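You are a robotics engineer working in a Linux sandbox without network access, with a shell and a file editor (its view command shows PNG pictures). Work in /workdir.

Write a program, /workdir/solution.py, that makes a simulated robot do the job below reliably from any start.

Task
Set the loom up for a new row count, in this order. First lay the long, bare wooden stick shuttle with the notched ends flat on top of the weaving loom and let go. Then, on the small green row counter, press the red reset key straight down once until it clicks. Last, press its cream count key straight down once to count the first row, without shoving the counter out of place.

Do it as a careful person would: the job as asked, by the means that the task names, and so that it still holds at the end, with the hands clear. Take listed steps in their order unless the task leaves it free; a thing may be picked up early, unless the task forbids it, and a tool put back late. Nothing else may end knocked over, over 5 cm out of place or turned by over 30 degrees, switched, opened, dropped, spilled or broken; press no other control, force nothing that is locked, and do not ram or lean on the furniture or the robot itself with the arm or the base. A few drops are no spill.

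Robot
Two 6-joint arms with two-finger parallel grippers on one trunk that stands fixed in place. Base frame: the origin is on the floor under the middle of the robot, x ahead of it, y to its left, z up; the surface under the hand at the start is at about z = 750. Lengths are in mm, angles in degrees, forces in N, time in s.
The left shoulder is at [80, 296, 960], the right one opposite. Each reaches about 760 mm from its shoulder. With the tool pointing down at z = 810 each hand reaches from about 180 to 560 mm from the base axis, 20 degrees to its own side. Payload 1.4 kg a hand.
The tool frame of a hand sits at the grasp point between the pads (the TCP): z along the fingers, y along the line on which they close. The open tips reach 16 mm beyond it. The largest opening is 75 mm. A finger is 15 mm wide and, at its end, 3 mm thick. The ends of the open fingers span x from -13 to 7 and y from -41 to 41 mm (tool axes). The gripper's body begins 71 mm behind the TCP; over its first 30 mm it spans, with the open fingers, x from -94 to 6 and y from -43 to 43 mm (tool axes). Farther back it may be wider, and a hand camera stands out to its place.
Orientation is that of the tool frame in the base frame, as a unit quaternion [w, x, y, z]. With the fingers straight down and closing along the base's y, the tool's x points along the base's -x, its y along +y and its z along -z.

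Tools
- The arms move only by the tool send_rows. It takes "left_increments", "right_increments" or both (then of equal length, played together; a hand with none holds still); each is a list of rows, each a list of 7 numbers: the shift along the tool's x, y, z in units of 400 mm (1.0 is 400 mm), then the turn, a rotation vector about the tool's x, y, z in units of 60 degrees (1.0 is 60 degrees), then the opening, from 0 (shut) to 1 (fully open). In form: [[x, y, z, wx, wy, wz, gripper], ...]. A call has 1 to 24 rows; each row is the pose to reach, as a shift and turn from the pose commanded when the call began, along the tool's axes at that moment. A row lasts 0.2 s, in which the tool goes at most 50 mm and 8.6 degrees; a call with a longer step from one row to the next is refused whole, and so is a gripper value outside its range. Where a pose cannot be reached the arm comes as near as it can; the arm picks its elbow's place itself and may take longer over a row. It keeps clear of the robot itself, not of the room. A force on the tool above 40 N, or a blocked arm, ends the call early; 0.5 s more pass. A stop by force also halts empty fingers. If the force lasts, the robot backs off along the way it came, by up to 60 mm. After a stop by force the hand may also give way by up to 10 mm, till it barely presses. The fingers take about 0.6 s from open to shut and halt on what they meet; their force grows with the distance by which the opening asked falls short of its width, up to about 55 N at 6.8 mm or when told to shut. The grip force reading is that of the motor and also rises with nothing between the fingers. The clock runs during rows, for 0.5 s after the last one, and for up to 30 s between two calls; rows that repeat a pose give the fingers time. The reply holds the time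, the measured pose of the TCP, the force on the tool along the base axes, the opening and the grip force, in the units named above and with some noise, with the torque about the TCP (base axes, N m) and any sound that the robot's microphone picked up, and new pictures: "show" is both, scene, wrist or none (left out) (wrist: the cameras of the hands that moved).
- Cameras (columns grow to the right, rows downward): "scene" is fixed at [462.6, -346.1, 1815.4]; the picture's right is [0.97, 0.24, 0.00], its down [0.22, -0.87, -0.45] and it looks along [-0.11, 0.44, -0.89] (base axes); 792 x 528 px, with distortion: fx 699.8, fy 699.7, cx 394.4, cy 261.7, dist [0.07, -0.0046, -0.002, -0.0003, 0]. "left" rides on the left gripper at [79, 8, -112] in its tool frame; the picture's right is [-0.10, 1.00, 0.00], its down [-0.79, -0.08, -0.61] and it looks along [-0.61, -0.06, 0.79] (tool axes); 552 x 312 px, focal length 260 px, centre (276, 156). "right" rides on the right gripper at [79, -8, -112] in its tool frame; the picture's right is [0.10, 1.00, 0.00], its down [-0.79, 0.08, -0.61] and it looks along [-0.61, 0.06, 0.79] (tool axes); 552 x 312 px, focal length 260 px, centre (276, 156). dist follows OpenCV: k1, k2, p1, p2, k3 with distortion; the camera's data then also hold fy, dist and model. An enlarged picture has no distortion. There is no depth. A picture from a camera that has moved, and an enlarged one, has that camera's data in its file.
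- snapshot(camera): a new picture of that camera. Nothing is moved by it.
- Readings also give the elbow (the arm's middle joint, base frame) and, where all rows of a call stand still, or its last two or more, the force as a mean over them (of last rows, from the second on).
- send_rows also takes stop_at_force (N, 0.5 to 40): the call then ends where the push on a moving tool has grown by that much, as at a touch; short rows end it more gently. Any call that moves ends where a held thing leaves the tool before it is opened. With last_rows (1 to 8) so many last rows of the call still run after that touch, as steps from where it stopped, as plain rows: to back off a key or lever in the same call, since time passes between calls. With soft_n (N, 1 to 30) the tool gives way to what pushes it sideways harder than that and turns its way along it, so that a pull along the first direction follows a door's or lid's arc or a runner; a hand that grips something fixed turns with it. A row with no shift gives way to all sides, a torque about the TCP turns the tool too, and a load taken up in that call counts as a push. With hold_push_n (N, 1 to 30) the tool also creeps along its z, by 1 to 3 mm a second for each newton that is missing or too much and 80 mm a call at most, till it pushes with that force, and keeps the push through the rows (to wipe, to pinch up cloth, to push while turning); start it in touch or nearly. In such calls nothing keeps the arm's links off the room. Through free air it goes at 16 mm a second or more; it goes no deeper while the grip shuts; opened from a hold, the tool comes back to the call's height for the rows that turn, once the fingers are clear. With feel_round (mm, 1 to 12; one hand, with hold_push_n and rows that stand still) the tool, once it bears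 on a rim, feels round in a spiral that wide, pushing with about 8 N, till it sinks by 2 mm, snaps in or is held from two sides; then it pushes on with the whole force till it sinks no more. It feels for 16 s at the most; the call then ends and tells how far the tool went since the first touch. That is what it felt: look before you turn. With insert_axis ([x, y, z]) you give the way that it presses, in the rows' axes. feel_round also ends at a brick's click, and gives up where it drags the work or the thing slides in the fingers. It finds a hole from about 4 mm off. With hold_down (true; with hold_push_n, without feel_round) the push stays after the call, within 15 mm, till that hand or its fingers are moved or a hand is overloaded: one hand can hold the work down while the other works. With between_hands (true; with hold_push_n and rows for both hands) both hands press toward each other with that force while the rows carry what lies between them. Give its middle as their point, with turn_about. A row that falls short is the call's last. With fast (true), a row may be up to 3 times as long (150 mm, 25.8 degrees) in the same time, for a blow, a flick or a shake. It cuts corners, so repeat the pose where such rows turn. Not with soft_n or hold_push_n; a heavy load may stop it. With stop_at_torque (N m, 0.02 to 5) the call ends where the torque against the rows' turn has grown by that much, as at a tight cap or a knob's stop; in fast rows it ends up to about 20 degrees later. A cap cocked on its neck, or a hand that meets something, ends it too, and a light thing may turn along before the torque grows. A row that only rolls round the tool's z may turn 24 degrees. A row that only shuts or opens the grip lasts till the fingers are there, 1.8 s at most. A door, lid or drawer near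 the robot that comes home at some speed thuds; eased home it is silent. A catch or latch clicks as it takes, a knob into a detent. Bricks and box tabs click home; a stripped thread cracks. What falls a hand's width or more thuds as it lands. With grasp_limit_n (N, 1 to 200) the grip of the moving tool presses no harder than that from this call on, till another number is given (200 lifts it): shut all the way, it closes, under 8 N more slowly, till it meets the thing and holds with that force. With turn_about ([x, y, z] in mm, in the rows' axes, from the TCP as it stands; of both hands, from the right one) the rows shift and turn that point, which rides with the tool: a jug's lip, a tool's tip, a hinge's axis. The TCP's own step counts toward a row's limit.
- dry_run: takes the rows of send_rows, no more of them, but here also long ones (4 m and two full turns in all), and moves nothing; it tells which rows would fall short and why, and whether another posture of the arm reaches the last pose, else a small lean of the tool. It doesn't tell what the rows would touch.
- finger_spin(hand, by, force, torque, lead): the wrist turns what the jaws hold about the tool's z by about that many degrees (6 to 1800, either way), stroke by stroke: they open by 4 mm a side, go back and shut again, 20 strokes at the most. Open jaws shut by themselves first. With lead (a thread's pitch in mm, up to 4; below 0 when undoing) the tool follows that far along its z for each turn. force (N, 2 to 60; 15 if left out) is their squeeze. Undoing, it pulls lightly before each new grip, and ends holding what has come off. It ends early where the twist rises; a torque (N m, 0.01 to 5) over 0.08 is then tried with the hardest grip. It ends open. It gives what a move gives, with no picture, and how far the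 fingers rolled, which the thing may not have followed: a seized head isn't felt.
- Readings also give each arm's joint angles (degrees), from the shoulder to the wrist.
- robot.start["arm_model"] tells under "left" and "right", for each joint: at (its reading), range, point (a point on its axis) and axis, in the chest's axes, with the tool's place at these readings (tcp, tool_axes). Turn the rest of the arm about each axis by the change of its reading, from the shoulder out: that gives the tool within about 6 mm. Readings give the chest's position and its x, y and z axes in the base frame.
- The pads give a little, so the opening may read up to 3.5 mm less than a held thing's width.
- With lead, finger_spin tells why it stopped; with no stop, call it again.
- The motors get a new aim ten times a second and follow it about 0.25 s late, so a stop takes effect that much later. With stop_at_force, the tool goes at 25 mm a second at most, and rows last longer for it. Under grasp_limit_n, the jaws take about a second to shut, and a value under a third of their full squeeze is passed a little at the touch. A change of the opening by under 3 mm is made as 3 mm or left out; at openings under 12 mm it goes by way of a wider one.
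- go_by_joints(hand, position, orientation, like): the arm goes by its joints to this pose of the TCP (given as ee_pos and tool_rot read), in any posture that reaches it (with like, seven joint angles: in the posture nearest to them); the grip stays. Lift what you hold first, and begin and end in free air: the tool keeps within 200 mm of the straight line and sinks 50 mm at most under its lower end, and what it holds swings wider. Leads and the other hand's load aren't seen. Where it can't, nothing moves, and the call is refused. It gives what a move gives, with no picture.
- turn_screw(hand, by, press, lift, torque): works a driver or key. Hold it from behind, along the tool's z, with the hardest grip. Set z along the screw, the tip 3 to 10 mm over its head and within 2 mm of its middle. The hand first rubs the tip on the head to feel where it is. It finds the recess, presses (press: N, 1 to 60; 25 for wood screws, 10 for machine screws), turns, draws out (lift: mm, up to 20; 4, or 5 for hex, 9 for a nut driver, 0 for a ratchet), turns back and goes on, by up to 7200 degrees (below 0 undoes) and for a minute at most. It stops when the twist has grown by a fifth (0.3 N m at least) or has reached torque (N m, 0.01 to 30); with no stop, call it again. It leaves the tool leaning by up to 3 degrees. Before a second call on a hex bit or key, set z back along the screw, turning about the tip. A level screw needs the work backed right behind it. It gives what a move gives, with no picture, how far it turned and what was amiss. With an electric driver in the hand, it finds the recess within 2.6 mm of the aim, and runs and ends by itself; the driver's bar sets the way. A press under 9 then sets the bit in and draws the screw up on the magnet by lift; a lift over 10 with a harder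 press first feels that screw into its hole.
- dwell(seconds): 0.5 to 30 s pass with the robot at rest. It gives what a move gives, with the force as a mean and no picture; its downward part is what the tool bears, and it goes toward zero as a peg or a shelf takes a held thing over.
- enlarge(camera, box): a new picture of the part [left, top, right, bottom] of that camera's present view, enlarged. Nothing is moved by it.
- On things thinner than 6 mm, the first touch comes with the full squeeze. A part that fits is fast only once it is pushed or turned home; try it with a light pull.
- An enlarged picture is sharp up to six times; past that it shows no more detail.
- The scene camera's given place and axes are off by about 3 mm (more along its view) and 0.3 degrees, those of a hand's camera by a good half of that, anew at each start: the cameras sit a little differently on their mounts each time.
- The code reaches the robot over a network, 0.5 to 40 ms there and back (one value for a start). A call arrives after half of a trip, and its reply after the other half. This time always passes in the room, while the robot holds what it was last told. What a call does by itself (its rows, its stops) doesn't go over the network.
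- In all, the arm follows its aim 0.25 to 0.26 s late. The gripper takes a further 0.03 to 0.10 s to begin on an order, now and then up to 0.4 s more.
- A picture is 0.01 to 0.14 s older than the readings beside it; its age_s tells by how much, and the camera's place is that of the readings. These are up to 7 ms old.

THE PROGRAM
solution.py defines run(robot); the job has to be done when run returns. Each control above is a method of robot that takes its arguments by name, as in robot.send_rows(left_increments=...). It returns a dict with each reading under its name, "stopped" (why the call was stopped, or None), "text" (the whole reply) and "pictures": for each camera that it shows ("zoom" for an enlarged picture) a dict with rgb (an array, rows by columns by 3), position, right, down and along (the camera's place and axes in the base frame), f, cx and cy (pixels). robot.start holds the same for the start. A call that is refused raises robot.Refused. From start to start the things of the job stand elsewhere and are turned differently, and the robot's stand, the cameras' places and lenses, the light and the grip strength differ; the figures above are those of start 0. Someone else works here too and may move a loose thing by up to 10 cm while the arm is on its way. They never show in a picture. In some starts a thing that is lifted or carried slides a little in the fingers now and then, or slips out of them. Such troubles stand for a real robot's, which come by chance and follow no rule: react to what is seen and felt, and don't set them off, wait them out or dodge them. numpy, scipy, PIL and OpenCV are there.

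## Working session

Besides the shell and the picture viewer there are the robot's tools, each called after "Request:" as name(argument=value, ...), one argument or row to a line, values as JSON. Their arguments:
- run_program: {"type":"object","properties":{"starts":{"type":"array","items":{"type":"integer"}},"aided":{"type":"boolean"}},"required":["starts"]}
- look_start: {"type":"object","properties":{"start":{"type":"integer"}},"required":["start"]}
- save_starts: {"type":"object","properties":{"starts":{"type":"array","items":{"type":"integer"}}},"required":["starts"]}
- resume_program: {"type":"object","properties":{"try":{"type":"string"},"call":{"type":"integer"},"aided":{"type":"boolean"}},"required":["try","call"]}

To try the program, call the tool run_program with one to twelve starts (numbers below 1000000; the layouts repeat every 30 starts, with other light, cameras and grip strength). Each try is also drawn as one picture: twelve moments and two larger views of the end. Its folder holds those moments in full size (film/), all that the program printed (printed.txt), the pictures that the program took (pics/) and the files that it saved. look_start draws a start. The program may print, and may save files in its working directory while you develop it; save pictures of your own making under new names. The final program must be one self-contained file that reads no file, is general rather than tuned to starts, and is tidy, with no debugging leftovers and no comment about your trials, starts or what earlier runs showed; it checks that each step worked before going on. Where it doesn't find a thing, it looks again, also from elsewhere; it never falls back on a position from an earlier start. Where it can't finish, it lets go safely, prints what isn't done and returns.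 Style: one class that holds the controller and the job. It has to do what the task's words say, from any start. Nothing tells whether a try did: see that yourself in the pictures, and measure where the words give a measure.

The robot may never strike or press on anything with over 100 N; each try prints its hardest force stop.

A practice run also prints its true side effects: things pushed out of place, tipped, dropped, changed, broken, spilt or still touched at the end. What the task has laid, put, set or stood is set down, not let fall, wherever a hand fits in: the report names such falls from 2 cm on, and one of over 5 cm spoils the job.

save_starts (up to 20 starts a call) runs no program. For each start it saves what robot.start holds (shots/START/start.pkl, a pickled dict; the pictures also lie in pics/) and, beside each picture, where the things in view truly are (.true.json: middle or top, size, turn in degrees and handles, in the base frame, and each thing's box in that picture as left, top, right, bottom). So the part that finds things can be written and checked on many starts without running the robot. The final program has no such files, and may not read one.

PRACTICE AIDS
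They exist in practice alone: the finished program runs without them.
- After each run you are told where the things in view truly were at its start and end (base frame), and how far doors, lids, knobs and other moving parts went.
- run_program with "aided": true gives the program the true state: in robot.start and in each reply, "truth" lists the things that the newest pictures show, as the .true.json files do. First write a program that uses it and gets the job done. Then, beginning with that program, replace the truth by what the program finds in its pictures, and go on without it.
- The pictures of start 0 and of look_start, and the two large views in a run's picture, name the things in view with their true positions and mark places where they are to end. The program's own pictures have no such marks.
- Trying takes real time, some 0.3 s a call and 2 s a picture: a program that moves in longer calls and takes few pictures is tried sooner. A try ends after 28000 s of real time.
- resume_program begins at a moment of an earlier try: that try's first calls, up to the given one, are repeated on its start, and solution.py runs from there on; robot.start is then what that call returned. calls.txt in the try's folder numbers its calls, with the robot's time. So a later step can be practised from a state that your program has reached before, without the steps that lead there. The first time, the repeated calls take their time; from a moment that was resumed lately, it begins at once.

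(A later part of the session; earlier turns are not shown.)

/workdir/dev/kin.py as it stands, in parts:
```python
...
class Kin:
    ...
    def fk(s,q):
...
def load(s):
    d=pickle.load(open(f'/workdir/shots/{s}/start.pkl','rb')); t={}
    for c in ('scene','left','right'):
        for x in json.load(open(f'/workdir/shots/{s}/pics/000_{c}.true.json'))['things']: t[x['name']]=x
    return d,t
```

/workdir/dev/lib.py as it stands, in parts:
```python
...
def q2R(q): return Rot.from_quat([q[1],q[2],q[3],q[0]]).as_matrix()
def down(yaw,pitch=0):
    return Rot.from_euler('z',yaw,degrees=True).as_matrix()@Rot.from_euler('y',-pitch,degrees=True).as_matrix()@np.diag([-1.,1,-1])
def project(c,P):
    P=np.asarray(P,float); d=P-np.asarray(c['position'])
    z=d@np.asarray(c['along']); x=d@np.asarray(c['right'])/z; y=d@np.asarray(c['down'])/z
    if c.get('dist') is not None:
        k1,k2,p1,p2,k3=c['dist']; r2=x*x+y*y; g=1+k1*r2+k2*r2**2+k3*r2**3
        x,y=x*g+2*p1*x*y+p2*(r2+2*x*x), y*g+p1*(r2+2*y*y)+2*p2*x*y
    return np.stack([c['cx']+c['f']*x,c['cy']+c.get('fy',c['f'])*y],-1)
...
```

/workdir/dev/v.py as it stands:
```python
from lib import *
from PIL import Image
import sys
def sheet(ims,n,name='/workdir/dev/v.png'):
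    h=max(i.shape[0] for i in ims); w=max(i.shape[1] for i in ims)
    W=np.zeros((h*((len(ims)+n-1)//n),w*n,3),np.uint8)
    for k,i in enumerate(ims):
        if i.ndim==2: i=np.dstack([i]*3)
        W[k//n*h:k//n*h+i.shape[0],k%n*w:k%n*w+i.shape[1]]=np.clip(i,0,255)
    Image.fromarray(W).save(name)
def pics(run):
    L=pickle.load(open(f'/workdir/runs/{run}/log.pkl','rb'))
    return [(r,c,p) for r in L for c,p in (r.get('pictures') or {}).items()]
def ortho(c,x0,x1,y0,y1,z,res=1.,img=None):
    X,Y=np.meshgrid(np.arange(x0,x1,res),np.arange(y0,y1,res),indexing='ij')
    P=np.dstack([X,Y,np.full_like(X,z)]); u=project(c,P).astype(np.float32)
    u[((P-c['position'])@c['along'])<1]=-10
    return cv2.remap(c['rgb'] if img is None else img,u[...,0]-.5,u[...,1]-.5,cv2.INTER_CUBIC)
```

```bash
cd /workdir; cat >> dev/lib.py <<'E'
class Cmd:
    def __init__(s,robot):
        s.r=robot; s.last=robot.start; s.g={'left':1.,'right':1.}; s.log=[robot.start]
        s.c={h:(np.array(s.last[h+'_ee_pos']),q2R(s.last[h+'_tool_rot'])) for h in s.g}
    def pose(s,h): return np.array(s.last[h+'_ee_pos']),q2R(s.last[h+'_tool_rot'])
    def go(s,h,p,R=None,g=None,step=40,hold=0,tag='',**kw):
        p0,R0=s.c[h]; p=np.array(p,float)
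        if R is None: R=R0
        if g is not None: s.g[h]=g
        d=R0.T@(p-p0); w=Rot.from_matrix(R0.T@R).as_rotvec(degrees=True)
        n=int(max(1,np.ceil(np.linalg.norm(d)/step-1e-6),np.ceil(np.linalg.norm(w)/8)))
        rows=[[*(d*i/n/400),*(w*i/n/60),s.g[h]] for i in range(1,n+1)]
        rows+=[rows[-1]]*hold
        s.last=s.r.send_rows(**{h+'_increments':[[float(v) for v in r] for r in rows]},**kw)
        s.c[h]=(p,R); s.last['cmd']=(h,p,R); s.last['tag']=tag
        s.log.append(s.last)
        return s.last
    def by(s,h,d,**kw): return s.go(h,s.c[h][0]+d,**kw)
    def keep(s,x): s.log.append(x); return x
    def save(s): pickle.dump(s.log,open('log.pkl','wb'))
E
cat dev/lib.py > solution.py; cat >> solution.py <<'E'
def run(robot):
    a=Cmd(robot); h='right'
    a.go('left',[230,540,960],down(30))
    a.go(h,[300,-60,900],down(0),g=0)
    a.go(h,[300,-60,930]); a.go(h,[300,-60,910])
    for i in range(16): a.by(h,[0,0,-2],tag='z-2')
    for i in range(8): a.by(h,[0,0,-6],tag='z-6')
    r=a.keep(robot.dwell(seconds=3)); r['cmd']=(h,*a.c[h]); r['tag']='dwell'
    for i in range(10): a.by(h,[0,0,4],tag='z+4')
    for i in range(4): a.by(h,[0,0,-12],step=2,tag='z-12slow')
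    for i in range(8): a.by(h,[2,0,0],tag='x+2')
    for i in range(10): a.by(h,[-2,0,0],tag='x-2')
    for i in range(8): a.by(h,[0,2,0],tag='y+2')
    for i in range(10): a.by(h,[0,-2,0],tag='y-2')
    a.save()
E
cat > dev/fr.py <<'E'
from kin import *
import sys
np.set_printoptions(linewidth=200,suppress=True)
L=pickle.load(open(f'/workdir/runs/{sys.argv[1]}/log.pkl','rb'))
A=[];B=[]
for r in L[2:]:
    if 'cmd' not in r: continue
    h,p,R=r['cmd']; k=Kin(L[0],h); q=np.array(r[h+'_joint angles'])[k.idx]
    p0,R0,J=k.fk(q); e=np.r_[p-r[h+'_ee_pos'],Rot.from_matrix(R@q2R(r[h+'_tool_rot']).T).as_rotvec()]
    dq=np.degrees(np.linalg.solve(J,e)); tau=J.T@np.r_[np.array(r[h+'_wrist_force'])/1000,r[h+'_ft_torque']]
    A.append(dq);B.append(tau)
    if len(sys.argv)>2: print(r['tag'],(-e[:3]).round(1),dq.round(2),tau.round(2))
A=np.radians(A);B=np.array(B)
for j in range(6):
    c=np.polyfit(A[:,j],B[:,j],1); print(j,c.round(2),np.std(B[:,j]-np.polyval(c,A[:,j])).round(3),np.degrees([A[:,j].min(),A[:,j].max()]).round(2))
E
```

```text
(no output)
```

Request:
run_program(
  starts=[1],
)

```text
start 1: the program ran to its end; ended at 66 s after 79 calls; force stops 0; side effects: none; picture: runs/005_start1/film.png
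truly, at the start (base frame, mm): long stick shuttle middle [591.0, -47.0, 753.0], turned -4.0 degrees; weaving loom middle [494.0, 244.0, 763.0], turned -14.0 degrees; row counter reset key middle [301.0, -60.0, 771.0], slid to -0.0 (shut 0.0, open 2.0); row counter count key middle [301.0, -94.0, 771.0], slid to -0.0 (shut 0.0, open 2.0); yellow weft yarn middle [353.0, 149.0, 766.0]; yellow weft yarn middle [352.0, 150.0, 766.0]; yellow weft yarn middle [330.0, 145.0, 768.0]; yellow weft yarn middle [327.0, 146.0, 768.0]; yellow weft yarn middle [341.0, 161.0, 759.0]; white weft yarn middle [383.0, 104.0, 757.0]; white weft yarn middle [385.0, 105.0, 757.0]; yellow weft yarn middle [338.0, 165.0, 758.0]; copper weaving needle middle [413.0, 57.0, 752.0], turned 6.0 degrees; copper weaving needle middle [326.0, 55.0, 753.0], turned -87.0 degrees; row counter middle [290.0, -80.0, 759.0], turned 90.0 degrees; warp thread middle [550.0, 162.0, 773.0]
truly, at the end (base frame, mm): long stick shuttle middle [591.0, -47.0, 753.0], turned -4.0 degrees; weaving loom middle [494.0, 244.0, 763.0], turned -14.0 degrees; row counter reset key middle [301.0, -60.0, 771.0], slid to -0.0 (shut 0.0, open 2.0); row counter count key middle [301.0, -94.0, 771.0], slid to -0.0 (shut 0.0, open 2.0); row counter middle [290.0, -80.0, 759.0], turned 90.0 degrees; copper weaving needle middle [326.0, 55.0, 753.0], turned -87.0 degrees; copper weaving needle middle [413.0, 57.0, 752.0], turned 6.0 degrees; small shuttle with yellow yarn middle [330.0, -250.0, 755.0], turned -178.0 degrees; white weft yarn middle [383.0, 104.0, 757.0]; white weft yarn middle [385.0, 105.0, 757.0]; cloth beam wing nut middle [236.0, 129.0, 764.0], turned to 0.0 degrees (shut 0.0, open 180.0); thin cream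 skein middle [300.0, 587.0, 763.0]; yellow weft yarn middle [330.0, 145.0, 768.0]; yellow weft yarn middle [327.0, 146.0, 768.0]; speckled white skein middle [269.0, 651.0, 771.0]; small green yarn ball middle [351.0, 523.0, 764.0]
truly, parts that move: row counter reset key slides from 0 (shut) to 2 (open) mm: -0 at the start, -0 to -0 on the way, -0 at the end; row counter count key slides from 0 (shut) to 2 (open) mm: -0 at the start, -0 to -0 on the way, -0 at the end; cloth beam wing nut turns from 0 (shut) to 180 (open) degrees: 0 at the start, 0 to 0 on the way, 0 at the end
```

```bash
cd /workdir/dev; python3 fr.py $(ls ../runs | tail -1) 1
```

```text
 [ 3.2 -0.9  6.9] [ 0.64  0.7   0.66 -0.51  0.5   0.63] [ 0.13 -0.51 -0.5  -0.07 -0.13 -0.03]
 [ 0.7 -3.6 -3. ] [ 0.63 -0.45 -0.2  -0.12  0.32  0.75] [-0.3   1.12  0.95  0.02  0.25 -0.07]
 [ 1.4 -2.8  1.6] [ 0.66  0.4  -0.23  0.02  0.43  0.66] [-0.18 -0.45 -0.85 -0.44  0.02  0.04]
z-2 [ 1.  -2.3  1.9] [ 0.56  0.42 -0.17 -0.04  0.43  0.56] [-0.35 -0.38 -1.09 -0.7   0.05  0.05]
z-2 [ 0.8 -0.8  3.1] [ 0.37  0.45  0.07 -0.16  0.44  0.37] [-0.47 -0.55 -0.72 -0.22  0.17 -0.07]
z-2 [ 0.7 -1.2  3.4] [ 0.38  0.63 -0.08 -0.09  0.37  0.37] [-0.28 -0.26 -0.28 -0.06  0.08 -0.05]
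z-2 [ 0.5 -0.2  4.6] [ 0.24  0.73  0.06 -0.18  0.38  0.24] [-0.42 -0.32 -0.29 -0.    0.18 -0.07]
z-2 [1.3 0.9 4.8] [ 0.2   0.61  0.3  -0.13  0.4   0.19] [-0.39 -0.9  -0.23  0.5   0.17 -0.16]
z-2 [0.8 0.2 4.9] [ 0.23  0.65  0.24 -0.28  0.38  0.22] [-0.32 -0.22 -0.11  0.1   0.07 -0.05]
z-2 [ 0.5 -0.1  4.4] [ 0.23  0.73  0.02 -0.14  0.38  0.23] [-0.05 -0.02  0.38  0.36  0.04 -0.11]
z-2 [1.  0.7 4.5] [ 0.19  0.7   0.11 -0.03  0.4   0.19] [-0.05 -0.29 -0.3  -0.05 -0.03 -0.04]
z-2 [0.3 0.6 5.2] [ 0.14  0.87  0.03 -0.12  0.39  0.13] [-0.26 -0.51 -0.31  0.1   0.07 -0.06]
z-2 [1.  1.2 4.8] [ 0.12  0.64  0.25 -0.12  0.4   0.23] [ 0.02 -0.41 -0.09  0.26 -0.08 -0.06]
z-2 [0.6 1.  4.7] [ 0.11  0.74  0.1  -0.06  0.39  0.22] [-0.06 -0.3  -0.38 -0.11 -0.02 -0.03]
z-2 [1.  1.1 4.8] [ 0.15  0.68  0.2  -0.1   0.39  0.14] [-0.24 -0.47 -0.14  0.26  0.06 -0.02]
z-2 [0.5 0.6 4.5] [ 0.15  0.82 -0.07  0.03  0.39  0.15] [ 0.12 -0.55 -0.16  0.27 -0.11 -0.03]
z-2 [0.4 0.4 3.5] [ 0.17  0.8  -0.28  0.26  0.4   0.16] [-0.25 -0.46 -0.59 -0.19  0.    0.  ]
z-2 [0.6 0.9 4. ] [ 0.12  0.6   0.12 -0.1   0.38  0.12] [-0.44 -0.28  0.31  0.48  0.26 -0.2 ]
z-2 [0.7 0.7 4.7] [ 0.16  0.8   0.   -0.03  0.39  0.16] [-0.28 -0.46 -0.53 -0.18  0.05 -0.03]
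z-6 [0.8 1.1 5. ] [ 0.13  0.77  0.12 -0.11  0.39  0.12] [-0.36 -0.99 -0.75  0.06  0.05 -0.07]
z-6 [1.7 1.7 5. ] [ 0.14  0.57  0.42 -0.21  0.39  0.14] [-0.13 -0.38  0.06  0.34  0.02 -0.11]
z-6 [0.8 0.8 4.5] [ 0.15  0.67  0.14 -0.19  0.38  0.15] [-0.05 -0.84 -0.63  0.02 -0.04 -0.01]
z-6 [1.1 0.9 5.3] [ 0.19  0.84  0.09 -0.15  0.39  0.07] [-0.1  -0.84 -0.56  0.09 -0.05 -0.  ]
z-6 [1.6 0.6 4.9] [ 0.27  0.79  0.07 -0.08  0.4   0.15] [-0.09 -0.35 -0.44 -0.12 -0.05  0.01]
z-6 [1.4 0.6 5.8] [ 0.25  0.92  0.1  -0.24  0.4   0.13] [ 0.1  -1.06 -1.07 -0.21 -0.18  0.08]
z-6 [1.2 1.1 5.4] [ 0.18  0.87  0.08 -0.17  0.39  0.06] [ 0.29 -0.16  0.14  0.25 -0.16 -0.02]
z-6 [0.4 1.  4.9] [ 0.06  0.9  -0.1  -0.1   0.3   0.06] [-0.14 -0.58 -0.64 -0.18 -0.04 -0.01]
dwell [0.2 0.9 4.7] [ 0.08  0.84 -0.08 -0.15  0.38  0.08] [ 0.06 -0.94 -0.83 -0.11 -0.11  0.03]
z+4 [-0.3 -0.1  1.3] [ 0.14  0.42 -0.33  0.2   0.35  0.14] [ 0.2   0.53  0.64  0.21 -0.09 -0.03]
z+4 [-2.7 -1.6 -2.3] [ 0.09  0.11 -0.85  0.46  0.38  0.09] [ 0.22  0.54  0.93  0.45 -0.06 -0.05]
z+4 [-3.  -1.7 -4.5] [ 0.06 -0.33 -0.78  0.51  0.35  0.06] [-0.02  0.08 -0.68 -0.68  0.03  0.04]
z+4 [-4.1 -2.3 -6.3] [ 0.04 -0.62 -0.85  0.47  0.4   0.05] [-0.2   0.49 -0.41 -0.72  0.12  0.01]
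z+4 [-3.  -1.9 -6.2] [ 0.07 -0.72 -0.64  0.44  0.33  0.08] [-0.18  0.52  0.43  0.04  0.14 -0.07]
z+4 [-2.5 -1.4 -6.3] [ 0.06 -0.85 -0.46  0.39  0.33  0.07] [-0.01  0.47  0.16 -0.21  0.01 -0.  ]
z+4 [-2.1 -1.1 -6.2] [ 0.07 -0.92 -0.32  0.32  0.33  0.07] [-0.23  0.89  0.85  0.13  0.17 -0.07]
z+4 [-1.6 -0.6 -6.3] [ 0.1  -0.99 -0.23  0.38  0.41  0.1 ] [-0.37  0.56  0.1  -0.33  0.14 -0.02]
z+4 [-2.2 -1.1 -6.2] [ 0.06 -0.87 -0.39  0.34  0.33  0.06] [-0.04  0.74  0.39 -0.2   0.11 -0.06]
z+4 [-2.2 -1.6 -6.4] [ 0.12 -0.81 -0.54  0.42  0.32  0.12] [ 0.02  1.01  0.79 -0.02  0.11 -0.04]
z-12slow [1.2 1.9 3.2] [ 0.09  0.14  0.57 -0.34  0.44  0.09] [ 0.02 -0.39 -0.37 -0.07 -0.09  0.02]
z-12slow [1.6 1.8 4.4] [ 0.12  0.59  0.25 -0.06  0.39  0.12] [ 0.09 -0.64 -0.71 -0.2  -0.14  0.03]
z-12slow [1.5 1.9 5.5] [ 0.1   0.73  0.32 -0.27  0.39  0.1 ] [ 0.04 -0.61 -0.31  0.15 -0.13 -0.04]
z-12slow [1.3 1.7 5.7] [ 0.11  0.86  0.17 -0.25  0.39 -0.01] [-0.05 -0.36 -0.24  0.05 -0.05  0.  ]
x+2 [-1.   0.9  4. ] [-0.03  0.84 -0.28 -0.1   0.36 -0.15] [ 0.17  0.6   1.55  1.01 -0.06 -0.06]
x+2 [-2.6  0.7  2.7] [-0.16  0.83 -0.64  0.1   0.35 -0.39] [ 0.34  0.67  1.89  1.29 -0.15 -0.11]
x+2 [-2.   1.4  3.1] [-0.18  0.84 -0.52  0.14  0.36 -0.41] [ 0.3   0.19  1.11  0.85 -0.16 -0.02]
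x+2 [-2.9  1.4  1.3] [-0.26  0.66 -0.73  0.37  0.35 -0.61] [ 0.46  0.23  1.2   0.94 -0.24 -0.03]
x+2 [-3.1  1.4  1.6] [-0.28  0.72 -0.75  0.33  0.35 -0.62] [ 0.25  0.64  1.98  1.37 -0.15 -0.04]
x+2 [-2.1  2.2  1.7] [-0.3   0.7  -0.66  0.5   0.29 -0.64] [ 0.28  0.39  1.43  1.05 -0.17 -0.03]
x+2 [-1.5  1.3  1.4] [-0.13  0.69 -0.73  0.58  0.3  -0.48] [ 0.53  0.37  1.43  1.01 -0.3  -0.05]
x+2 [-1.3  2.1  1.9] [-0.17  0.54 -0.37  0.28  0.37 -0.52] [ 0.34  0.88  2.83  1.97 -0.09 -0.16]
x-2 [0.8 2.7 2.2] [-0.09  0.25  0.19  0.09  0.3  -0.32] [ 0.28 -0.07  0.38  0.38 -0.18 -0.01]
x-2 [1.2 2.2 1.5] [-0.01  0.03  0.35 -0.01  0.28 -0.13] [ 0.05 -0.64 -0.86 -0.39 -0.08  0.05]
x-2 [-0.5 -0.  -0.7] [ 0.1  -0.17  0.03 -0.05  0.31 -0.02] [-0.35 -0.43 -1.07 -0.69  0.1   0.03]
x-2 [ 0.2 -0.2 -1.4] [ 0.17 -0.48  0.32 -0.2   0.29  0.17] [-0.37 -0.16 -1.06 -0.83  0.15  0.04]
x-2 [-0.  -0.6 -2.7] [ 0.22 -0.76  0.38 -0.23  0.35  0.23] [-0.36 -0.28 -2.25 -1.83  0.11  0.22]
x-2 [-0.1 -1.6 -3. ] [ 0.33 -0.79  0.34 -0.31  0.33  0.33] [-0.14 -0.41 -1.45 -1.02  0.01  0.05]
x-2 [-0.7 -0.4 -3.2] [ 0.13 -0.87  0.41 -0.3   0.34  0.13] [-0.07 -0.32 -1.42 -1.07  0.01  0.07]
x-2 [-0.4 -0.8 -3. ] [ 0.21 -0.71  0.21 -0.11  0.35  0.22] [-0.52 -0.4  -1.5  -1.06  0.21  0.02]
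x-2 [ 0.5 -0.2 -2.3] [ 0.23 -0.7   0.41 -0.15  0.37  0.35] [ 0.05 -0.38 -1.75 -1.28 -0.1   0.14]
x-2 [-0.9 -0.9 -1.8] [ 0.17 -0.5   0.19 -0.28  0.36  0.28] [-0.54 -0.17 -2.26 -1.9   0.26  0.11]
y+2 [-1.3 -1.8 -1.5] [ 0.24 -0.16 -0.25 -0.02  0.37  0.35] [-0.15 -0.2  -1.03 -0.77  0.06  0.05]
y+2 [-2.3 -2.5 -1.6] [ 0.22  0.05 -0.63  0.14  0.37  0.34] [-0.01  0.28  0.37  0.17  0.02 -0.11]
y+2 [-2.6 -3.8 -1.3] [ 0.34  0.29 -0.93  0.21  0.37  0.46] [-0.17  0.74  1.29  0.66  0.18 -0.17]
y+2 [-0.7 -2.   0.6] [ 0.33  0.42 -0.57  0.2   0.41  0.45] [-0.21  0.34  0.72  0.42  0.12 -0.12]
y+2 [ 0.2 -1.3  2. ] [ 0.33  0.72 -0.62  0.36  0.36  0.32] [-0.26  0.48  1.29  0.85  0.15 -0.16]
y+2 [ 0.3 -1.4  1.9] [ 0.35  0.71 -0.63  0.39  0.35  0.34] [-0.07  0.59  2.04  1.46  0.12 -0.3 ]
y+2 [ 0.2 -1.   3.1] [ 0.28  0.79 -0.45  0.13  0.35  0.39] [ 0.08  0.11  1.34  1.09 -0.04 -0.19]
y+2 [ 0.7 -1.1  2.7] [ 0.34  0.69 -0.4   0.18  0.35  0.45] [-0.04  0.23  1.71  1.36  0.03 -0.22]
y-2 [1.1 0.7 2.8] [ 0.19  0.57 -0.15  0.21  0.36  0.19] [ 0.21  0.42  0.96  0.59 -0.05 -0.1 ]
y-2 [1.9 1.9 2.7] [0.15 0.3  0.25 0.08 0.36 0.03] [-0.33 -0.62 -0.9  -0.4   0.03  0.08]
y-2 [0.7 2.  1.5] [ 0.01 -0.07  0.47 -0.26  0.33 -0.22] [ 0.06 -0.5  -1.25 -0.79 -0.17  0.14]
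y-2 [-1.   1.4  0.2] [-0.06 -0.1   0.15 -0.15  0.4  -0.29] [-0.03 -0.27 -1.17 -0.82 -0.08  0.16]
y-2 [-0.6  2.8 -0.5] [-0.17 -0.4   0.44 -0.14  0.4  -0.52] [ 0.11 -0.1  -0.92 -0.73 -0.16  0.16]
y-2 [-1.8  1.4 -2.2] [-0.15 -0.65  0.33 -0.27  0.37 -0.49] [ 0.   -0.27 -1.38 -1.02 -0.12  0.21]
y-2 [-2.   2.  -2.2] [-0.24 -0.7   0.4  -0.29  0.37 -0.58] [ 0.17 -0.11 -1.08 -0.83 -0.19  0.21]
y-2 [-2.1  1.3 -2.3] [-0.21 -0.67  0.32 -0.32  0.28 -0.55] [ 0.11 -0.42 -1.29 -0.86 -0.14  0.17]
y-2 [-2.2  0.6 -2.5] [-0.14 -0.59  0.14 -0.22  0.28 -0.48] [ 0.11 -0.34 -1.12 -0.74 -0.13  0.11]
y-2 [-2.5  0.9 -2.1] [-0.18 -0.49  0.09 -0.19  0.36 -0.4 ] [-0.   -0.1  -1.42 -1.14 -0.08  0.22]
0 [-35.87   0.02] 0.197 [-0.3   0.66]
1 [-12.79  -0.05] 0.494 [-0.99  0.92]
2 [-106.28   -0.27] 0.758 [-0.93  0.66]
3 [81.54 -0.04] 0.647 [-0.51  0.58]
4 [10.92 -0.08] 0.126 [0.28 0.5 ]
5 [-6.72 -0.01] 0.095 [-0.64  0.75]
```

```bash
cd /workdir; cat dev/lib.py > solution.py; cat >> solution.py <<'E'
def run(robot):
    a=Cmd(robot); h='right'
    a.go('left',[330,170,900],down(-90,25),g=1)
    r=a.go(h,[330,-20,880],down(0),g=0,show='both')
    r=a.keep(robot.snapshot(camera='left'))
    a.go('left',[330,170,900],down(-90,0),g=1,show='wrist')
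    a.go(h,[330,60,850],down(0),g=0)
    r=a.keep(robot.snapshot(camera='left'))
    u=project(r['pictures']['left'],a.pose(h)[0])
    a.keep(robot.enlarge(camera='left',box=[int(u[0]-69),int(u[1]-49),int(u[0]+69),int(u[1]+29)]))
    a.keep(robot.enlarge(camera='right',box=[230,100,322,152]))
    a.go(h,[330,-60,880])
    a.go('left',[230,540,960],down(30))
    k=np.array([301,-94,772.])+[1,4,0]
    a.go(h,k+[0,0,90])
    for z in (70,55,45,38,32):
        p,R=a.pose(h); e=k-p; a.by(h,[e[0]*.7,e[1]*.7,k[2]+z-p[2]],tag='app')
    a.keep(robot.enlarge(camera='right',box=[184,50,368,154]))
    for i in range(22):
        r=a.by(h,[0,0,-2.5],tag='press')
        if i%4==3: a.keep(robot.enlarge(camera='right',box=[184,50,368,154]))
    for i in range(6): a.by(h,[0,0,10],tag='up')
    a.keep(robot.enlarge(camera='right',box=[184,50,368,154]))
    a.save()
E
cat > dev/tr.py <<'E'
from lib import *
import sys
np.set_printoptions(linewidth=200,suppress=True)
L=pickle.load(open(f'/workdir/runs/{sys.argv[1]}/log.pkl','rb'))
base=set(L[0])|{'cmd','tag','truth'}
for r in L[1:]:
    if 'cmd' in r and r['tag']:
        h,p,R=r['cmd']
        print(r['tag'],r[h+'_ee_pos'],(r[h+'_ee_pos']-p).round(1),r[h+'_wrist_force'],r[h+'_grip_width'],r['stopped'],[l for l in r['text'].split('\n') if l.split(':')[0] not in base and 'allow' not in l])
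E
```

```text
(no output)
```

Request:
run_program(
  starts=[1],
  aided=true,
)

```text
start 1: the program ran to its end; ended at 36 s after 51 calls; force stops 0; side effects: none; picture: runs/006_start1/film.png
truly, at the start (base frame, mm): long stick shuttle middle [591.0, -47.0, 753.0], turned -4.0 degrees; weaving loom middle [494.0, 244.0, 763.0], turned -14.0 degrees; row counter reset key middle [301.0, -60.0, 771.0], slid to -0.0 (shut 0.0, open 2.0); row counter count key middle [301.0, -94.0, 771.0], slid to -0.0 (shut 0.0, open 2.0); yellow weft yarn middle [353.0, 149.0, 766.0]; yellow weft yarn middle [352.0, 150.0, 766.0]; yellow weft yarn middle [330.0, 145.0, 768.0]; yellow weft yarn middle [327.0, 146.0, 768.0]; yellow weft yarn middle [341.0, 161.0, 759.0]; white weft yarn middle [383.0, 104.0, 757.0]; white weft yarn middle [385.0, 105.0, 757.0]; yellow weft yarn middle [338.0, 165.0, 758.0]; copper weaving needle middle [413.0, 57.0, 752.0], turned 6.0 degrees; copper weaving needle middle [326.0, 55.0, 753.0], turned -87.0 degrees; row counter middle [290.0, -80.0, 759.0], turned 90.0 degrees; warp thread middle [550.0, 162.0, 773.0]
truly, at the end (base frame, mm): long stick shuttle middle [591.0, -47.0, 753.0], turned -4.0 degrees; weaving loom middle [494.0, 244.0, 763.0], turned -14.0 degrees; row counter reset key middle [301.0, -59.0, 771.0], slid to -0.0 (shut 0.0, open 2.0); row counter count key middle [301.0, -93.0, 771.0], slid to -0.0 (shut 0.0, open 2.0); row counter middle [290.0, -79.0, 759.0], turned 90.0 degrees; copper weaving needle middle [326.0, 55.0, 753.0], turned -87.0 degrees; small shuttle with yellow yarn middle [330.0, -250.0, 755.0], turned -178.0 degrees; copper weaving needle middle [413.0,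 57.0, 752.0], turned 6.0 degrees; small shuttle with white yarn middle [342.0, -302.0, 755.0], turned -174.0 degrees; thin cream skein middle [300.0, 587.0, 763.0]; white weft yarn middle [383.0, 104.0, 757.0]; white weft yarn middle [385.0, 105.0, 757.0]; speckled white skein middle [269.0, 651.0, 771.0]; long silver weaving needle middle [510.0, -175.0, 752.0], turned 90.0 degrees; small green yarn ball middle [351.0, 523.0, 764.0]; cloth beam wing nut middle [236.0, 129.0, 764.0], turned to 0.0 degrees (shut 0.0, open 180.0)
truly, parts that move: row counter reset key slides from 0 (shut) to 2 (open) mm: -0 at the start, -0 to -0 on the way, -0 at the end; row counter count key slides from 0 (shut) to 2 (open) mm: -0 at the start, -0 to 1.5 on the way, -0 at the end; cloth beam wing nut turns from 0 (shut) to 180 (open) degrees: 0 at the start, 0 to 0 on the way, 0 at the end
```

```bash
cd /workdir/dev; R=$(ls ../runs | tail -1); python3 tr.py $R; python3 -c "
from v import *
P=pics('$R'); sheet([p['rgb'] for r,c,p in P if c!='scene'][3:],3)"
```

```text
app [299.2, -112.2, 846.0] [ -3.2 -66.4  26.8] [-3.3, -2.6, 0.6] 0.0 None []
app [303.2, -95.0, 827.0] [ -1.2 -64.7  26.8] [-4.7, -4.0, 1.1] 0.0 None []
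app [305.7, -90.7, 819.5] [  2.2 -63.9  29.3] [-1.0, -0.7, 2.0] 0.0 None []
app [302.1, -90.4, 809.6] [  1.1 -64.1  28.9] [0.0, -0.8, 3.2] 0.0 None []
app [302.9, -89.6, 803.7] [  2.  -63.6  28.6] [-2.3, -3.1, 1.7] 0.0 None []
press [302.7, -89.5, 801.1] [  1.8 -63.5  28.5] [1.4, -0.9, 0.8] 0.0 None []
press [303.3, -89.3, 798.6] [  2.4 -63.3  28.5] [1.5, 0.3, 1.0] 0.0 None []
press [303.2, -89.1, 796.1] [  2.3 -63.1  28.5] [0.0, -0.9, 3.5] 0.0 None []
press [303.4, -89.8, 793.5] [  2.5 -63.8  28.4] [0.2, 0.5, 2.1] 0.0 None []
press [303.1, -89.5, 791.1] [  2.2 -63.5  28.5] [0.7, 0.1, 2.7] 0.0 None []
press [302.9, -89.8, 788.4] [  2.  -63.8  28.3] [0.3, -1.1, 2.0] 0.0 None []
press [302.9, -90.0, 787.6] [  2. -64.  30.] [-0.2, -1.1, 2.4] 0.0 None ['heard: click']
press [303.1, -90.1, 787.4] [  2.2 -64.1  32.3] [-0.2, -0.4, 5.3] 0.0 None []
press [302.9, -90.0, 787.3] [  2.  -64.   34.7] [-0.6, -1.5, 5.8] 0.0 None []
press [303.0, -90.0, 787.2] [  2.1 -64.   37.1] [-1.5, -2.0, 6.0] 0.0 None []
press [302.9, -89.8, 786.8] [  2.  -63.8  39.2] [-1.2, -1.2, 9.5] 0.0 None []
press [303.2, -90.2, 786.6] [  2.3 -64.2  41.5] [-0.8, -1.7, 10.1] 0.0 None []
press [303.0, -89.9, 786.5] [  2.1 -63.9  43.9] [-2.2, -2.0, 12.7] 0.0 None []
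press [303.2, -90.2, 786.4] [  2.3 -64.2  46.3] [-1.6, -1.2, 13.1] 0.0 None []
press [303.0, -89.8, 786.4] [  2.1 -63.8  48.8] [-2.8, -3.4, 14.4] 0.0 None []
press [302.7, -89.3, 786.4] [  1.8 -63.3  51.3] [-1.6, -2.1, 17.1] 0.0 None []
press [302.7, -89.3, 786.1] [  1.8 -63.3  53.5] [-3.3, -3.4, 18.4] 0.0 None []
press [302.7, -89.3, 785.6] [  1.8 -63.3  55.5] [-1.1, -2.8, 19.8] 0.0 None []
press [302.9, -89.5, 785.3] [  2.  -63.5  57.7] [-2.6, -3.8, 21.8] 0.0 None []
press [302.9, -89.4, 785.2] [  2.  -63.4  60.1] [-0.7, -2.0, 22.3] 0.0 None []
press [302.8, -89.2, 785.2] [  1.9 -63.2  62.6] [-2.5, -4.5, 24.6] 0.0 None []
press [302.8, -89.1, 785.1] [  1.9 -63.1  65. ] [-3.1, -4.1, 25.9] 0.0 None []
up [302.8, -89.1, 785.7] [  1.9 -63.1  55.6] [-0.5, -1.2, 20.6] 0.0 None []
up [303.0, -89.2, 786.4] [  2.1 -63.2  46.3] [-0.1, -2.3, 13.0] 0.0 None []
up [303.0, -89.2, 787.1] [  2.1 -63.2  37. ] [0.0, -1.1, 8.2] 0.0 None []
up [303.0, -89.7, 787.8] [  2.1 -63.7  27.7] [3.2, 2.0, 2.2] 0.0 None []
up [300.5, -91.8, 791.3] [ -0.4 -65.8  21.2] [3.0, 1.5, -1.3] 0.0 None []
up [298.3, -93.2, 799.5] [ -2.6 -67.2  19.4] [1.7, 0.2, -0.9] 0.0 None []
```

View /workdir/dev/v.png

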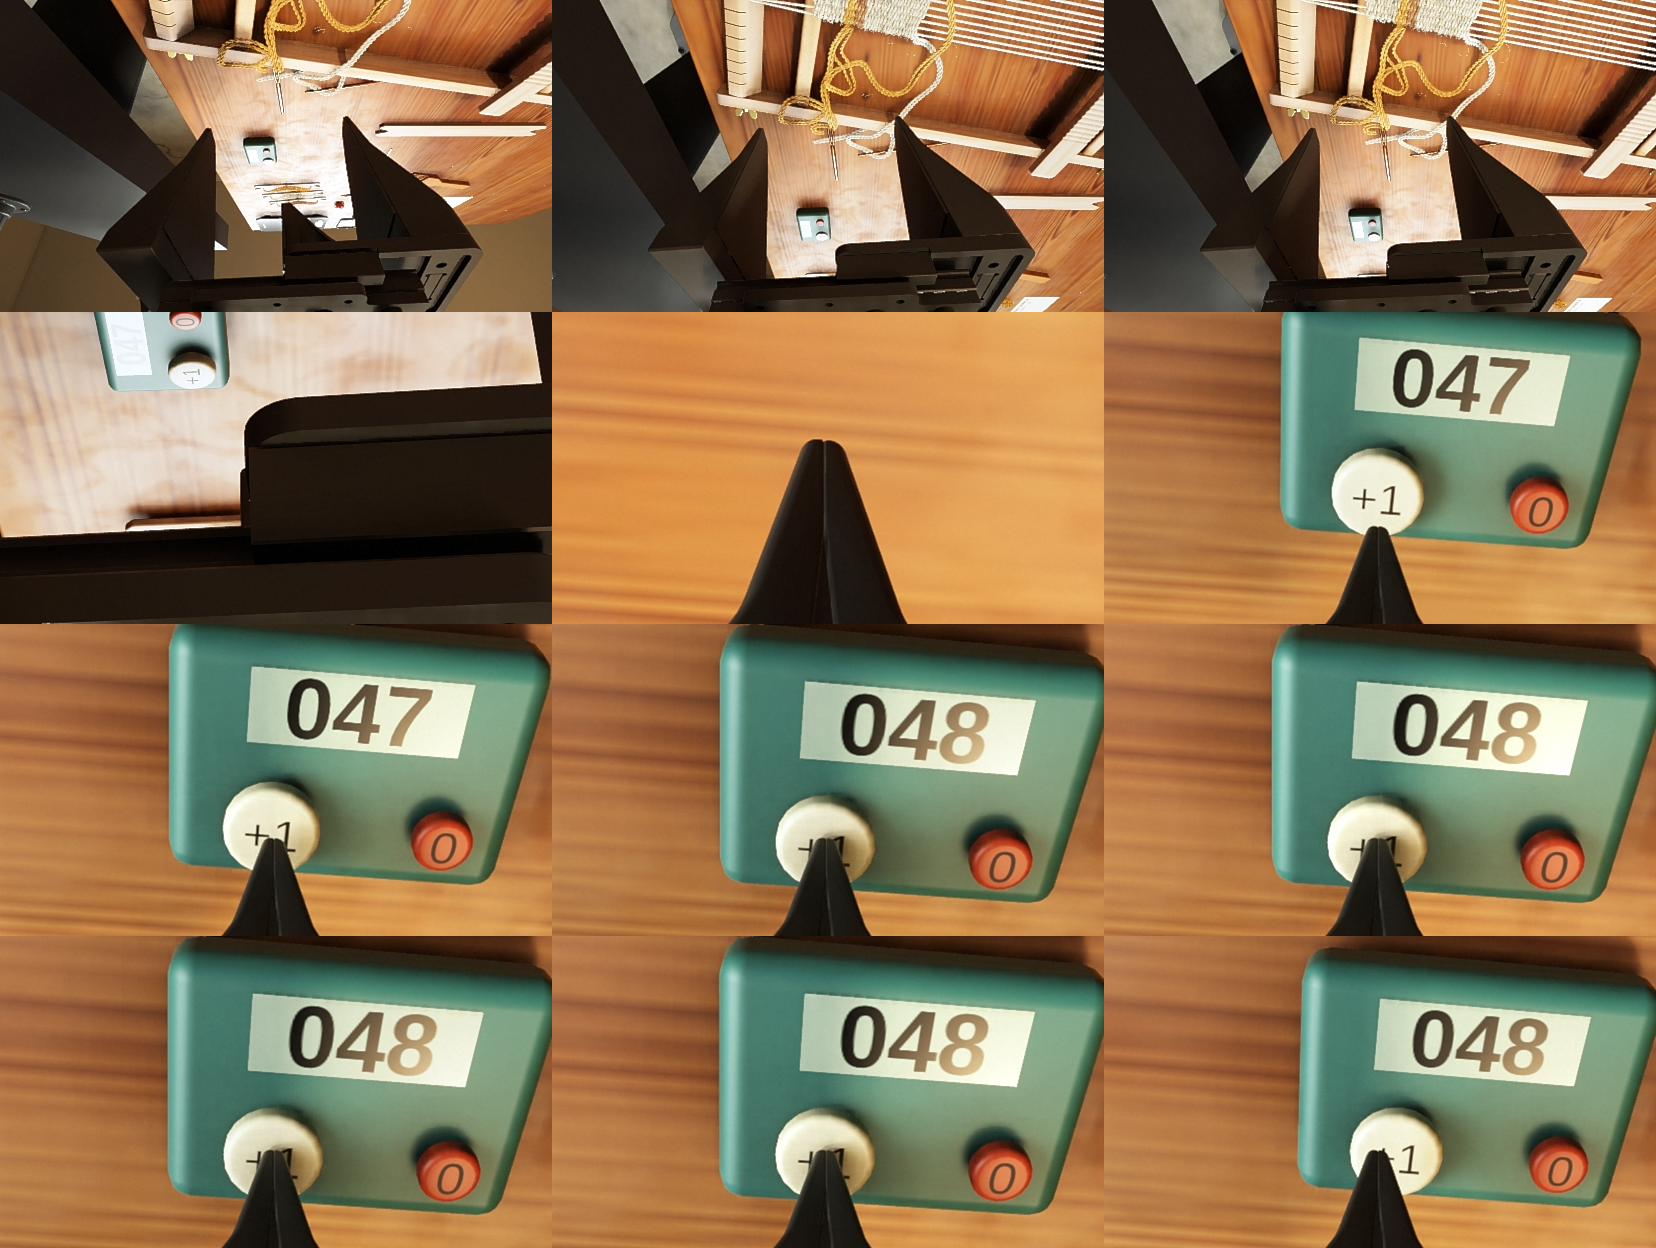

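```bash
cd /workdir; cat dev/lib.py > solution.py; cat >> solution.py <<'E'
def run(robot):
    a=Cmd(robot); h='left'
    a.go('left',[230,540,960],down(30))
    r=a.go('right',[230,-540,960],down(-30),show='scene')
    T={t['name']:t for t in r['truth']}
    sc=r['pictures']['scene']
    s=np.array(T['long stick shuttle']['centre']); L=np.array(T['weaving loom']['centre'])
    for c in (s,L):
        u=project(sc,c); u=np.clip(u,[198,132],[792-198,528-132])
        a.keep(robot.enlarge(camera='scene',box=[int(u[0]-198),int(u[1]-132),int(u[0]+198),int(u[1]+132)]))
    a.go(h,[380,200,930],down(0,10),g=.6)
    for p,y,pitch in (([430,-20,890],0,20),([470,-40,830],0,25),([400,-20,850],-40,0),([400,0,850],30,20),([440,60,860],40,20),([420,80,860],76,20),([494,244,860],-14,0),([520,330,860],-14,10),([480,420,860],20,10),([480,420,860],76,20),([420,200,900],0,0)):
        a.go(h,p,down(y,pitch),show='wrist')
    a.go(h,[230,540,960],down(30))
    h='right'
    a.go(h,[350,-250,950],down(0),g=0)
    a.go(h,[500,-150,1000],down(0,88))
    a.go(h,[500,-150,1000],down(0,88)@Rot.from_euler('z',75,degrees=True).as_matrix())
    u=project(sc,a.pose(h)[0])
    r=robot.enlarge(camera='scene',box=[int(u[0]-66),int(u[1]-44),int(u[0]+66),int(u[1]+44)])
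    pickle.dump((r,a.last),open('side.pkl','wb'))
    a.save()
E
```

```text
(no output)
```

Request:
run_program(
  starts=[7,9],
  aided=true,
)

```text
start 7: the program ran to its end; ended at 38 s after 21 calls; force stops 0; side effects: none; picture: runs/007_start7/film.png
truly, at the start (base frame, mm): long stick shuttle middle [509.0, -38.0, 753.0], turned -177.0 degrees; weaving loom middle [494.0, 244.0, 763.0], turned -14.0 degrees; row counter reset key middle [301.0, -60.0, 771.0], slid to -0.0 (shut 0.0, open 2.0); row counter count key middle [301.0, -94.0, 771.0], slid to -0.0 (shut 0.0, open 2.0); yellow weft yarn middle [330.0, 145.0, 768.0]; yellow weft yarn middle [327.0, 146.0, 768.0]; yellow weft yarn middle [353.0, 149.0, 766.0]; yellow weft yarn middle [352.0, 150.0, 766.0]; yellow weft yarn middle [341.0, 161.0, 759.0]; yellow weft yarn middle [338.0, 165.0, 758.0]; white weft yarn middle [383.0, 104.0, 757.0]; white weft yarn middle [385.0, 105.0, 757.0]; copper weaving needle middle [326.0, 55.0, 753.0], turned -87.0 degrees; copper weaving needle middle [413.0, 57.0, 752.0], turned 6.0 degrees; row counter middle [290.0, -80.0, 759.0], turned 90.0 degrees; small shuttle with yellow yarn middle [330.0, -250.0, 755.0], turned -178.0 degrees
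truly, at the end (base frame, mm): long stick shuttle middle [509.0, -38.0, 753.0], turned -177.0 degrees; weaving loom middle [494.0, 244.0, 763.0], turned -14.0 degrees; row counter reset key middle [301.0, -60.0, 771.0], slid to -0.0 (shut 0.0, open 2.0); row counter count key middle [301.0, -94.0, 771.0], slid to -0.0 (shut 0.0, open 2.0); thin cream skein middle [300.0, 587.0, 763.0]; speckled white skein middle [269.0, 651.0, 771.0]; small green yarn ball middle [351.0, 523.0, 764.0]; pale green skein middle [313.0, 660.0, 766.0]; long silver weaving needle middle [510.0, -175.0, 752.0], turned 90.0 degrees; white skein middle [403.0, 568.0, 769.0]; small red skein middle [360.0, 663.0, 758.0]; thick straw skein middle [367.0, 695.0, 777.0]; tapestry beater comb middle [657.0, -252.0, 755.0], turned 160.0 degrees; small shuttle with yellow yarn middle [330.0, -250.0, 755.0], turned -178.0 degrees; pencil middle [550.0, -335.0, 754.0], turned 175.0 degrees; row counter middle [290.0, -80.0, 759.0], turned 90.0 degrees
truly, parts that move: row counter reset key slides from 0 (shut) to 2 (open) mm: -0 at the start, -0 to -0 on the way, -0 at the end; row counter count key slides from 0 (shut) to 2 (open) mm: -0 at the start, -0 to -0 on the way, -0 at the end; kitchen scale tare button slides from 0 (shut) to 2 (open) mm: -0 at the start, -0 to -0 on the way, -0 at the end; cloth beam wing nut turns from 0 (shut) to 180 (open) degrees: 0 at the start, 0 to 0 on the way, 0 at the end; warp beam wing nut turns from 0 (shut) to 180 (open) degrees: 0 at the start, 0 to 0 on the way, 0 at the end

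start 9: the program ran to its end; ended at 38 s after 21 calls; force stops 0; side effects: none; picture: runs/007_start9/film.png
truly, at the start (base frame, mm): long stick shuttle middle [525.0, -47.0, 753.0], turned -3.0 degrees; weaving loom middle [494.0, 244.0, 763.0], turned -14.0 degrees; row counter reset key middle [301.0, -60.0, 771.0], slid to -0.0 (shut 0.0, open 2.0); row counter count key middle [301.0, -94.0, 771.0], slid to -0.0 (shut 0.0, open 2.0); yellow weft yarn middle [327.0, 146.0, 768.0]; yellow weft yarn middle [330.0, 145.0, 768.0]; row counter middle [290.0, -80.0, 759.0], turned 90.0 degrees; yellow weft yarn middle [353.0, 149.0, 766.0]; yellow weft yarn middle [352.0, 150.0, 766.0]; yellow weft yarn middle [341.0, 161.0, 759.0]; yellow weft yarn middle [338.0, 165.0, 758.0]; small shuttle with yellow yarn middle [330.0, -250.0, 755.0], turned -178.0 degrees; white weft yarn middle [383.0, 104.0, 757.0]; white weft yarn middle [385.0, 104.0, 757.0]; copper weaving needle middle [326.0, 55.0, 753.0], turned -87.0 degrees; long silver weaving needle middle [510.0, -175.0, 752.0], turned 90.0 degrees
truly, at the end (base frame, mm): long stick shuttle middle [525.0, -47.0, 753.0], turned -3.0 degrees; weaving loom middle [494.0, 244.0, 763.0], turned -14.0 degrees; row counter reset key middle [301.0, -60.0, 771.0], slid to -0.0 (shut 0.0, open 2.0); row counter count key middle [301.0, -94.0, 771.0], slid to -0.0 (shut 0.0, open 2.0); thin cream skein middle [301.0, 587.0, 763.0]; speckled white skein middle [269.0, 651.0, 771.0]; small green yarn ball middle [351.0, 522.0, 764.0]; pale green skein middle [313.0, 660.0, 766.0]; white skein middle [403.0, 568.0, 769.0]; long silver weaving needle middle [510.0, -175.0, 752.0], turned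 90.0 degrees; small red skein middle [361.0, 663.0, 758.0]; thick straw skein middle [367.0, 694.0, 777.0]; small shuttle with yellow yarn middle [330.0, -250.0, 755.0], turned -178.0 degrees; tapestry beater comb middle [657.0, -253.0, 755.0], turned 160.0 degrees; pencil middle [550.0, -335.0, 754.0], turned 175.0 degrees; row counter middle [290.0, -80.0, 759.0], turned 90.0 degrees
truly, parts that move: row counter reset key slides from 0 (shut) to 2 (open) mm: -0 at the start, -0 to -0 on the way, -0 at the end; row counter count key slides from 0 (shut) to 2 (open) mm: -0 at the start, -0 to -0 on the way, -0 at the end; kitchen scale tare button slides from 0 (shut) to 2 (open) mm: -0 at the start, -0 to -0 on the way, -0 at the end; cloth beam wing nut turns from 0 (shut) to 180 (open) degrees: 0 at the start, 0 to 0 on the way, 0 at the end; warp beam wing nut turns from 0 (shut) to 180 (open) degrees: 0 at the start, 0 to 0 on the way, 0 at the end
```

```bash
cd /workdir/dev; sed -i "s/for r in L for c,p/for r in L[int('arm_model' in L[0]):] for c,p/" v.py; python3 reg.py 007_start7 007_start9; python3 -c "
from v import *
I=[]
for run in ('007_start7','007_start9'):
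    r,l=pickle.load(open(f'../runs/{run}/side.pkl','rb')); c=r['pictures']['zoom']
    p=np.array(l['right_ee_pos']);R=q2R(l['right_tool_rot']); print(R.T@(c['position']-p))
    X,Z=np.meshgrid(np.arange(-60,40,.15),np.arange(-50,40,.15)); u=project(c,p+X[...,None]*R[:,0]+Z[...,None]*R[:,2]).astype(np.float32)
    im=cv2.remap(c['rgb'],u[...,0],u[...,1],cv2.INTER_CUBIC)
    for k in range(-60,40,10): im[:,int((k+60)/.15)]=(0,0,255) if k else (0,255,0); im[int((k+50)/.15)%600]=(0,0,255) if k else (0,255,0)
    I.append(im)
sheet(I,2)
L=pickle.load(open('../runs/006_start1/log.pkl','rb')); print([r.get('heard') for r in L if 'heard' in r])
"
```

```text
007_start7 left [430. -20. 894.] [  0.1   0.   -2.1 -12.3  10.3  -3.5] 0.63 161 5.5
007_start7 left [467. -38. 834.] [  0.5   0.1  -2.1 -14.1   9.5  -3.4] 0.57 125 4.1
007_start7 left [403. -18. 853.] [ -0.1  -0.2  -1.8 -10.    9.7  -4.2] 0.55 144 4.6
007_start7 left [400.   1. 845.] [  0.3   0.3  -1.6 -13.    9.3  -4.9] 0.49 128 4.1
007_start7 left [438.  58. 854.] [ -0.    0.3  -1.8 -12.9   7.7  -3.8] 0.55 96 3.2
007_start7 left [420.  79. 856.] [ -0.1   0.2  -1.5 -13.    2.8  -4.9] 0.44 66 2.6
007_start7 left [494. 244. 864.] [ -0.2  -0.4  -2.  -10.4   3.7  -1.9] 0.53 66 1.8
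007_start7 left [520. 331. 856.] [ -0.3  -0.8  -2.3 -10.8   5.8  -1.9] 0.65 89 2.2
007_start7 left [477. 418. 856.] [ -0.1  -0.8  -2.  -10.1   3.6  -1.6] 0.67 97 3.1
007_start7 left [480. 422. 856.] [ -0.7  -0.4  -1.7 -10.8   3.4  -1.7] 0.68 113 3.5
007_start7 left [420. 203. 902.] [ -0.6  -0.9  -1.9 -10.9   8.   -2.5] 0.48 119 3.8
007_start9 left [430. -16. 892.] [ 2.2 -0.7 -1.9 -4.5  4.9 -4.8] 0.65 144 2.8
007_start9 left [470. -39. 830.] [ 2.4 -0.2 -1.7 -6.2  4.8 -4.6] 0.56 115 2.5
007_start9 left [402. -19. 853.] [ 1.8 -0.8 -1.8 -2.8  4.9 -2.9] 0.5 151 4.0
007_start9 left [400.   1. 844.] [ 2.3 -0.4 -1.9 -4.5  6.6 -3.8] 0.55 108 4.2
007_start9 left [437.  58. 853.] [ 1.8 -0.  -2.  -4.9  6.1 -2.8] 0.55 86 3.4
007_start9 left [421.  81. 855.] [ 2.7 -0.3 -1.7 -3.6 -2.4 -3.9] 0.46 51 2.1
007_start9 left [495. 246. 864.] [ 1.2 -0.2 -2.3 -5.2  3.2 -1.5] 0.56 84 2.3
007_start9 left [519. 328. 857.] [ 1.3  0.4 -1.8 -5.8  2.8 -2.5] 0.63 101 2.8
007_start9 left [479. 419. 858.] [ 0.8  1.1 -1.8 -6.1  1.  -1.8] 0.67 106 2.7
007_start9 left [481. 421. 856.] [ 0.8  1.3 -1.6 -6.1 -0.  -2.1] 0.7 121 4.0
007_start9 left [421. 203. 900.] [ 1.4 -0.3 -2.  -5.   5.1 -1.7] 0.56 122 3.8
[ 108.49447105  860.06292754 -250.78215731]
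[122.61706812 877.09730935 -18.9479429 ]
['click']
```

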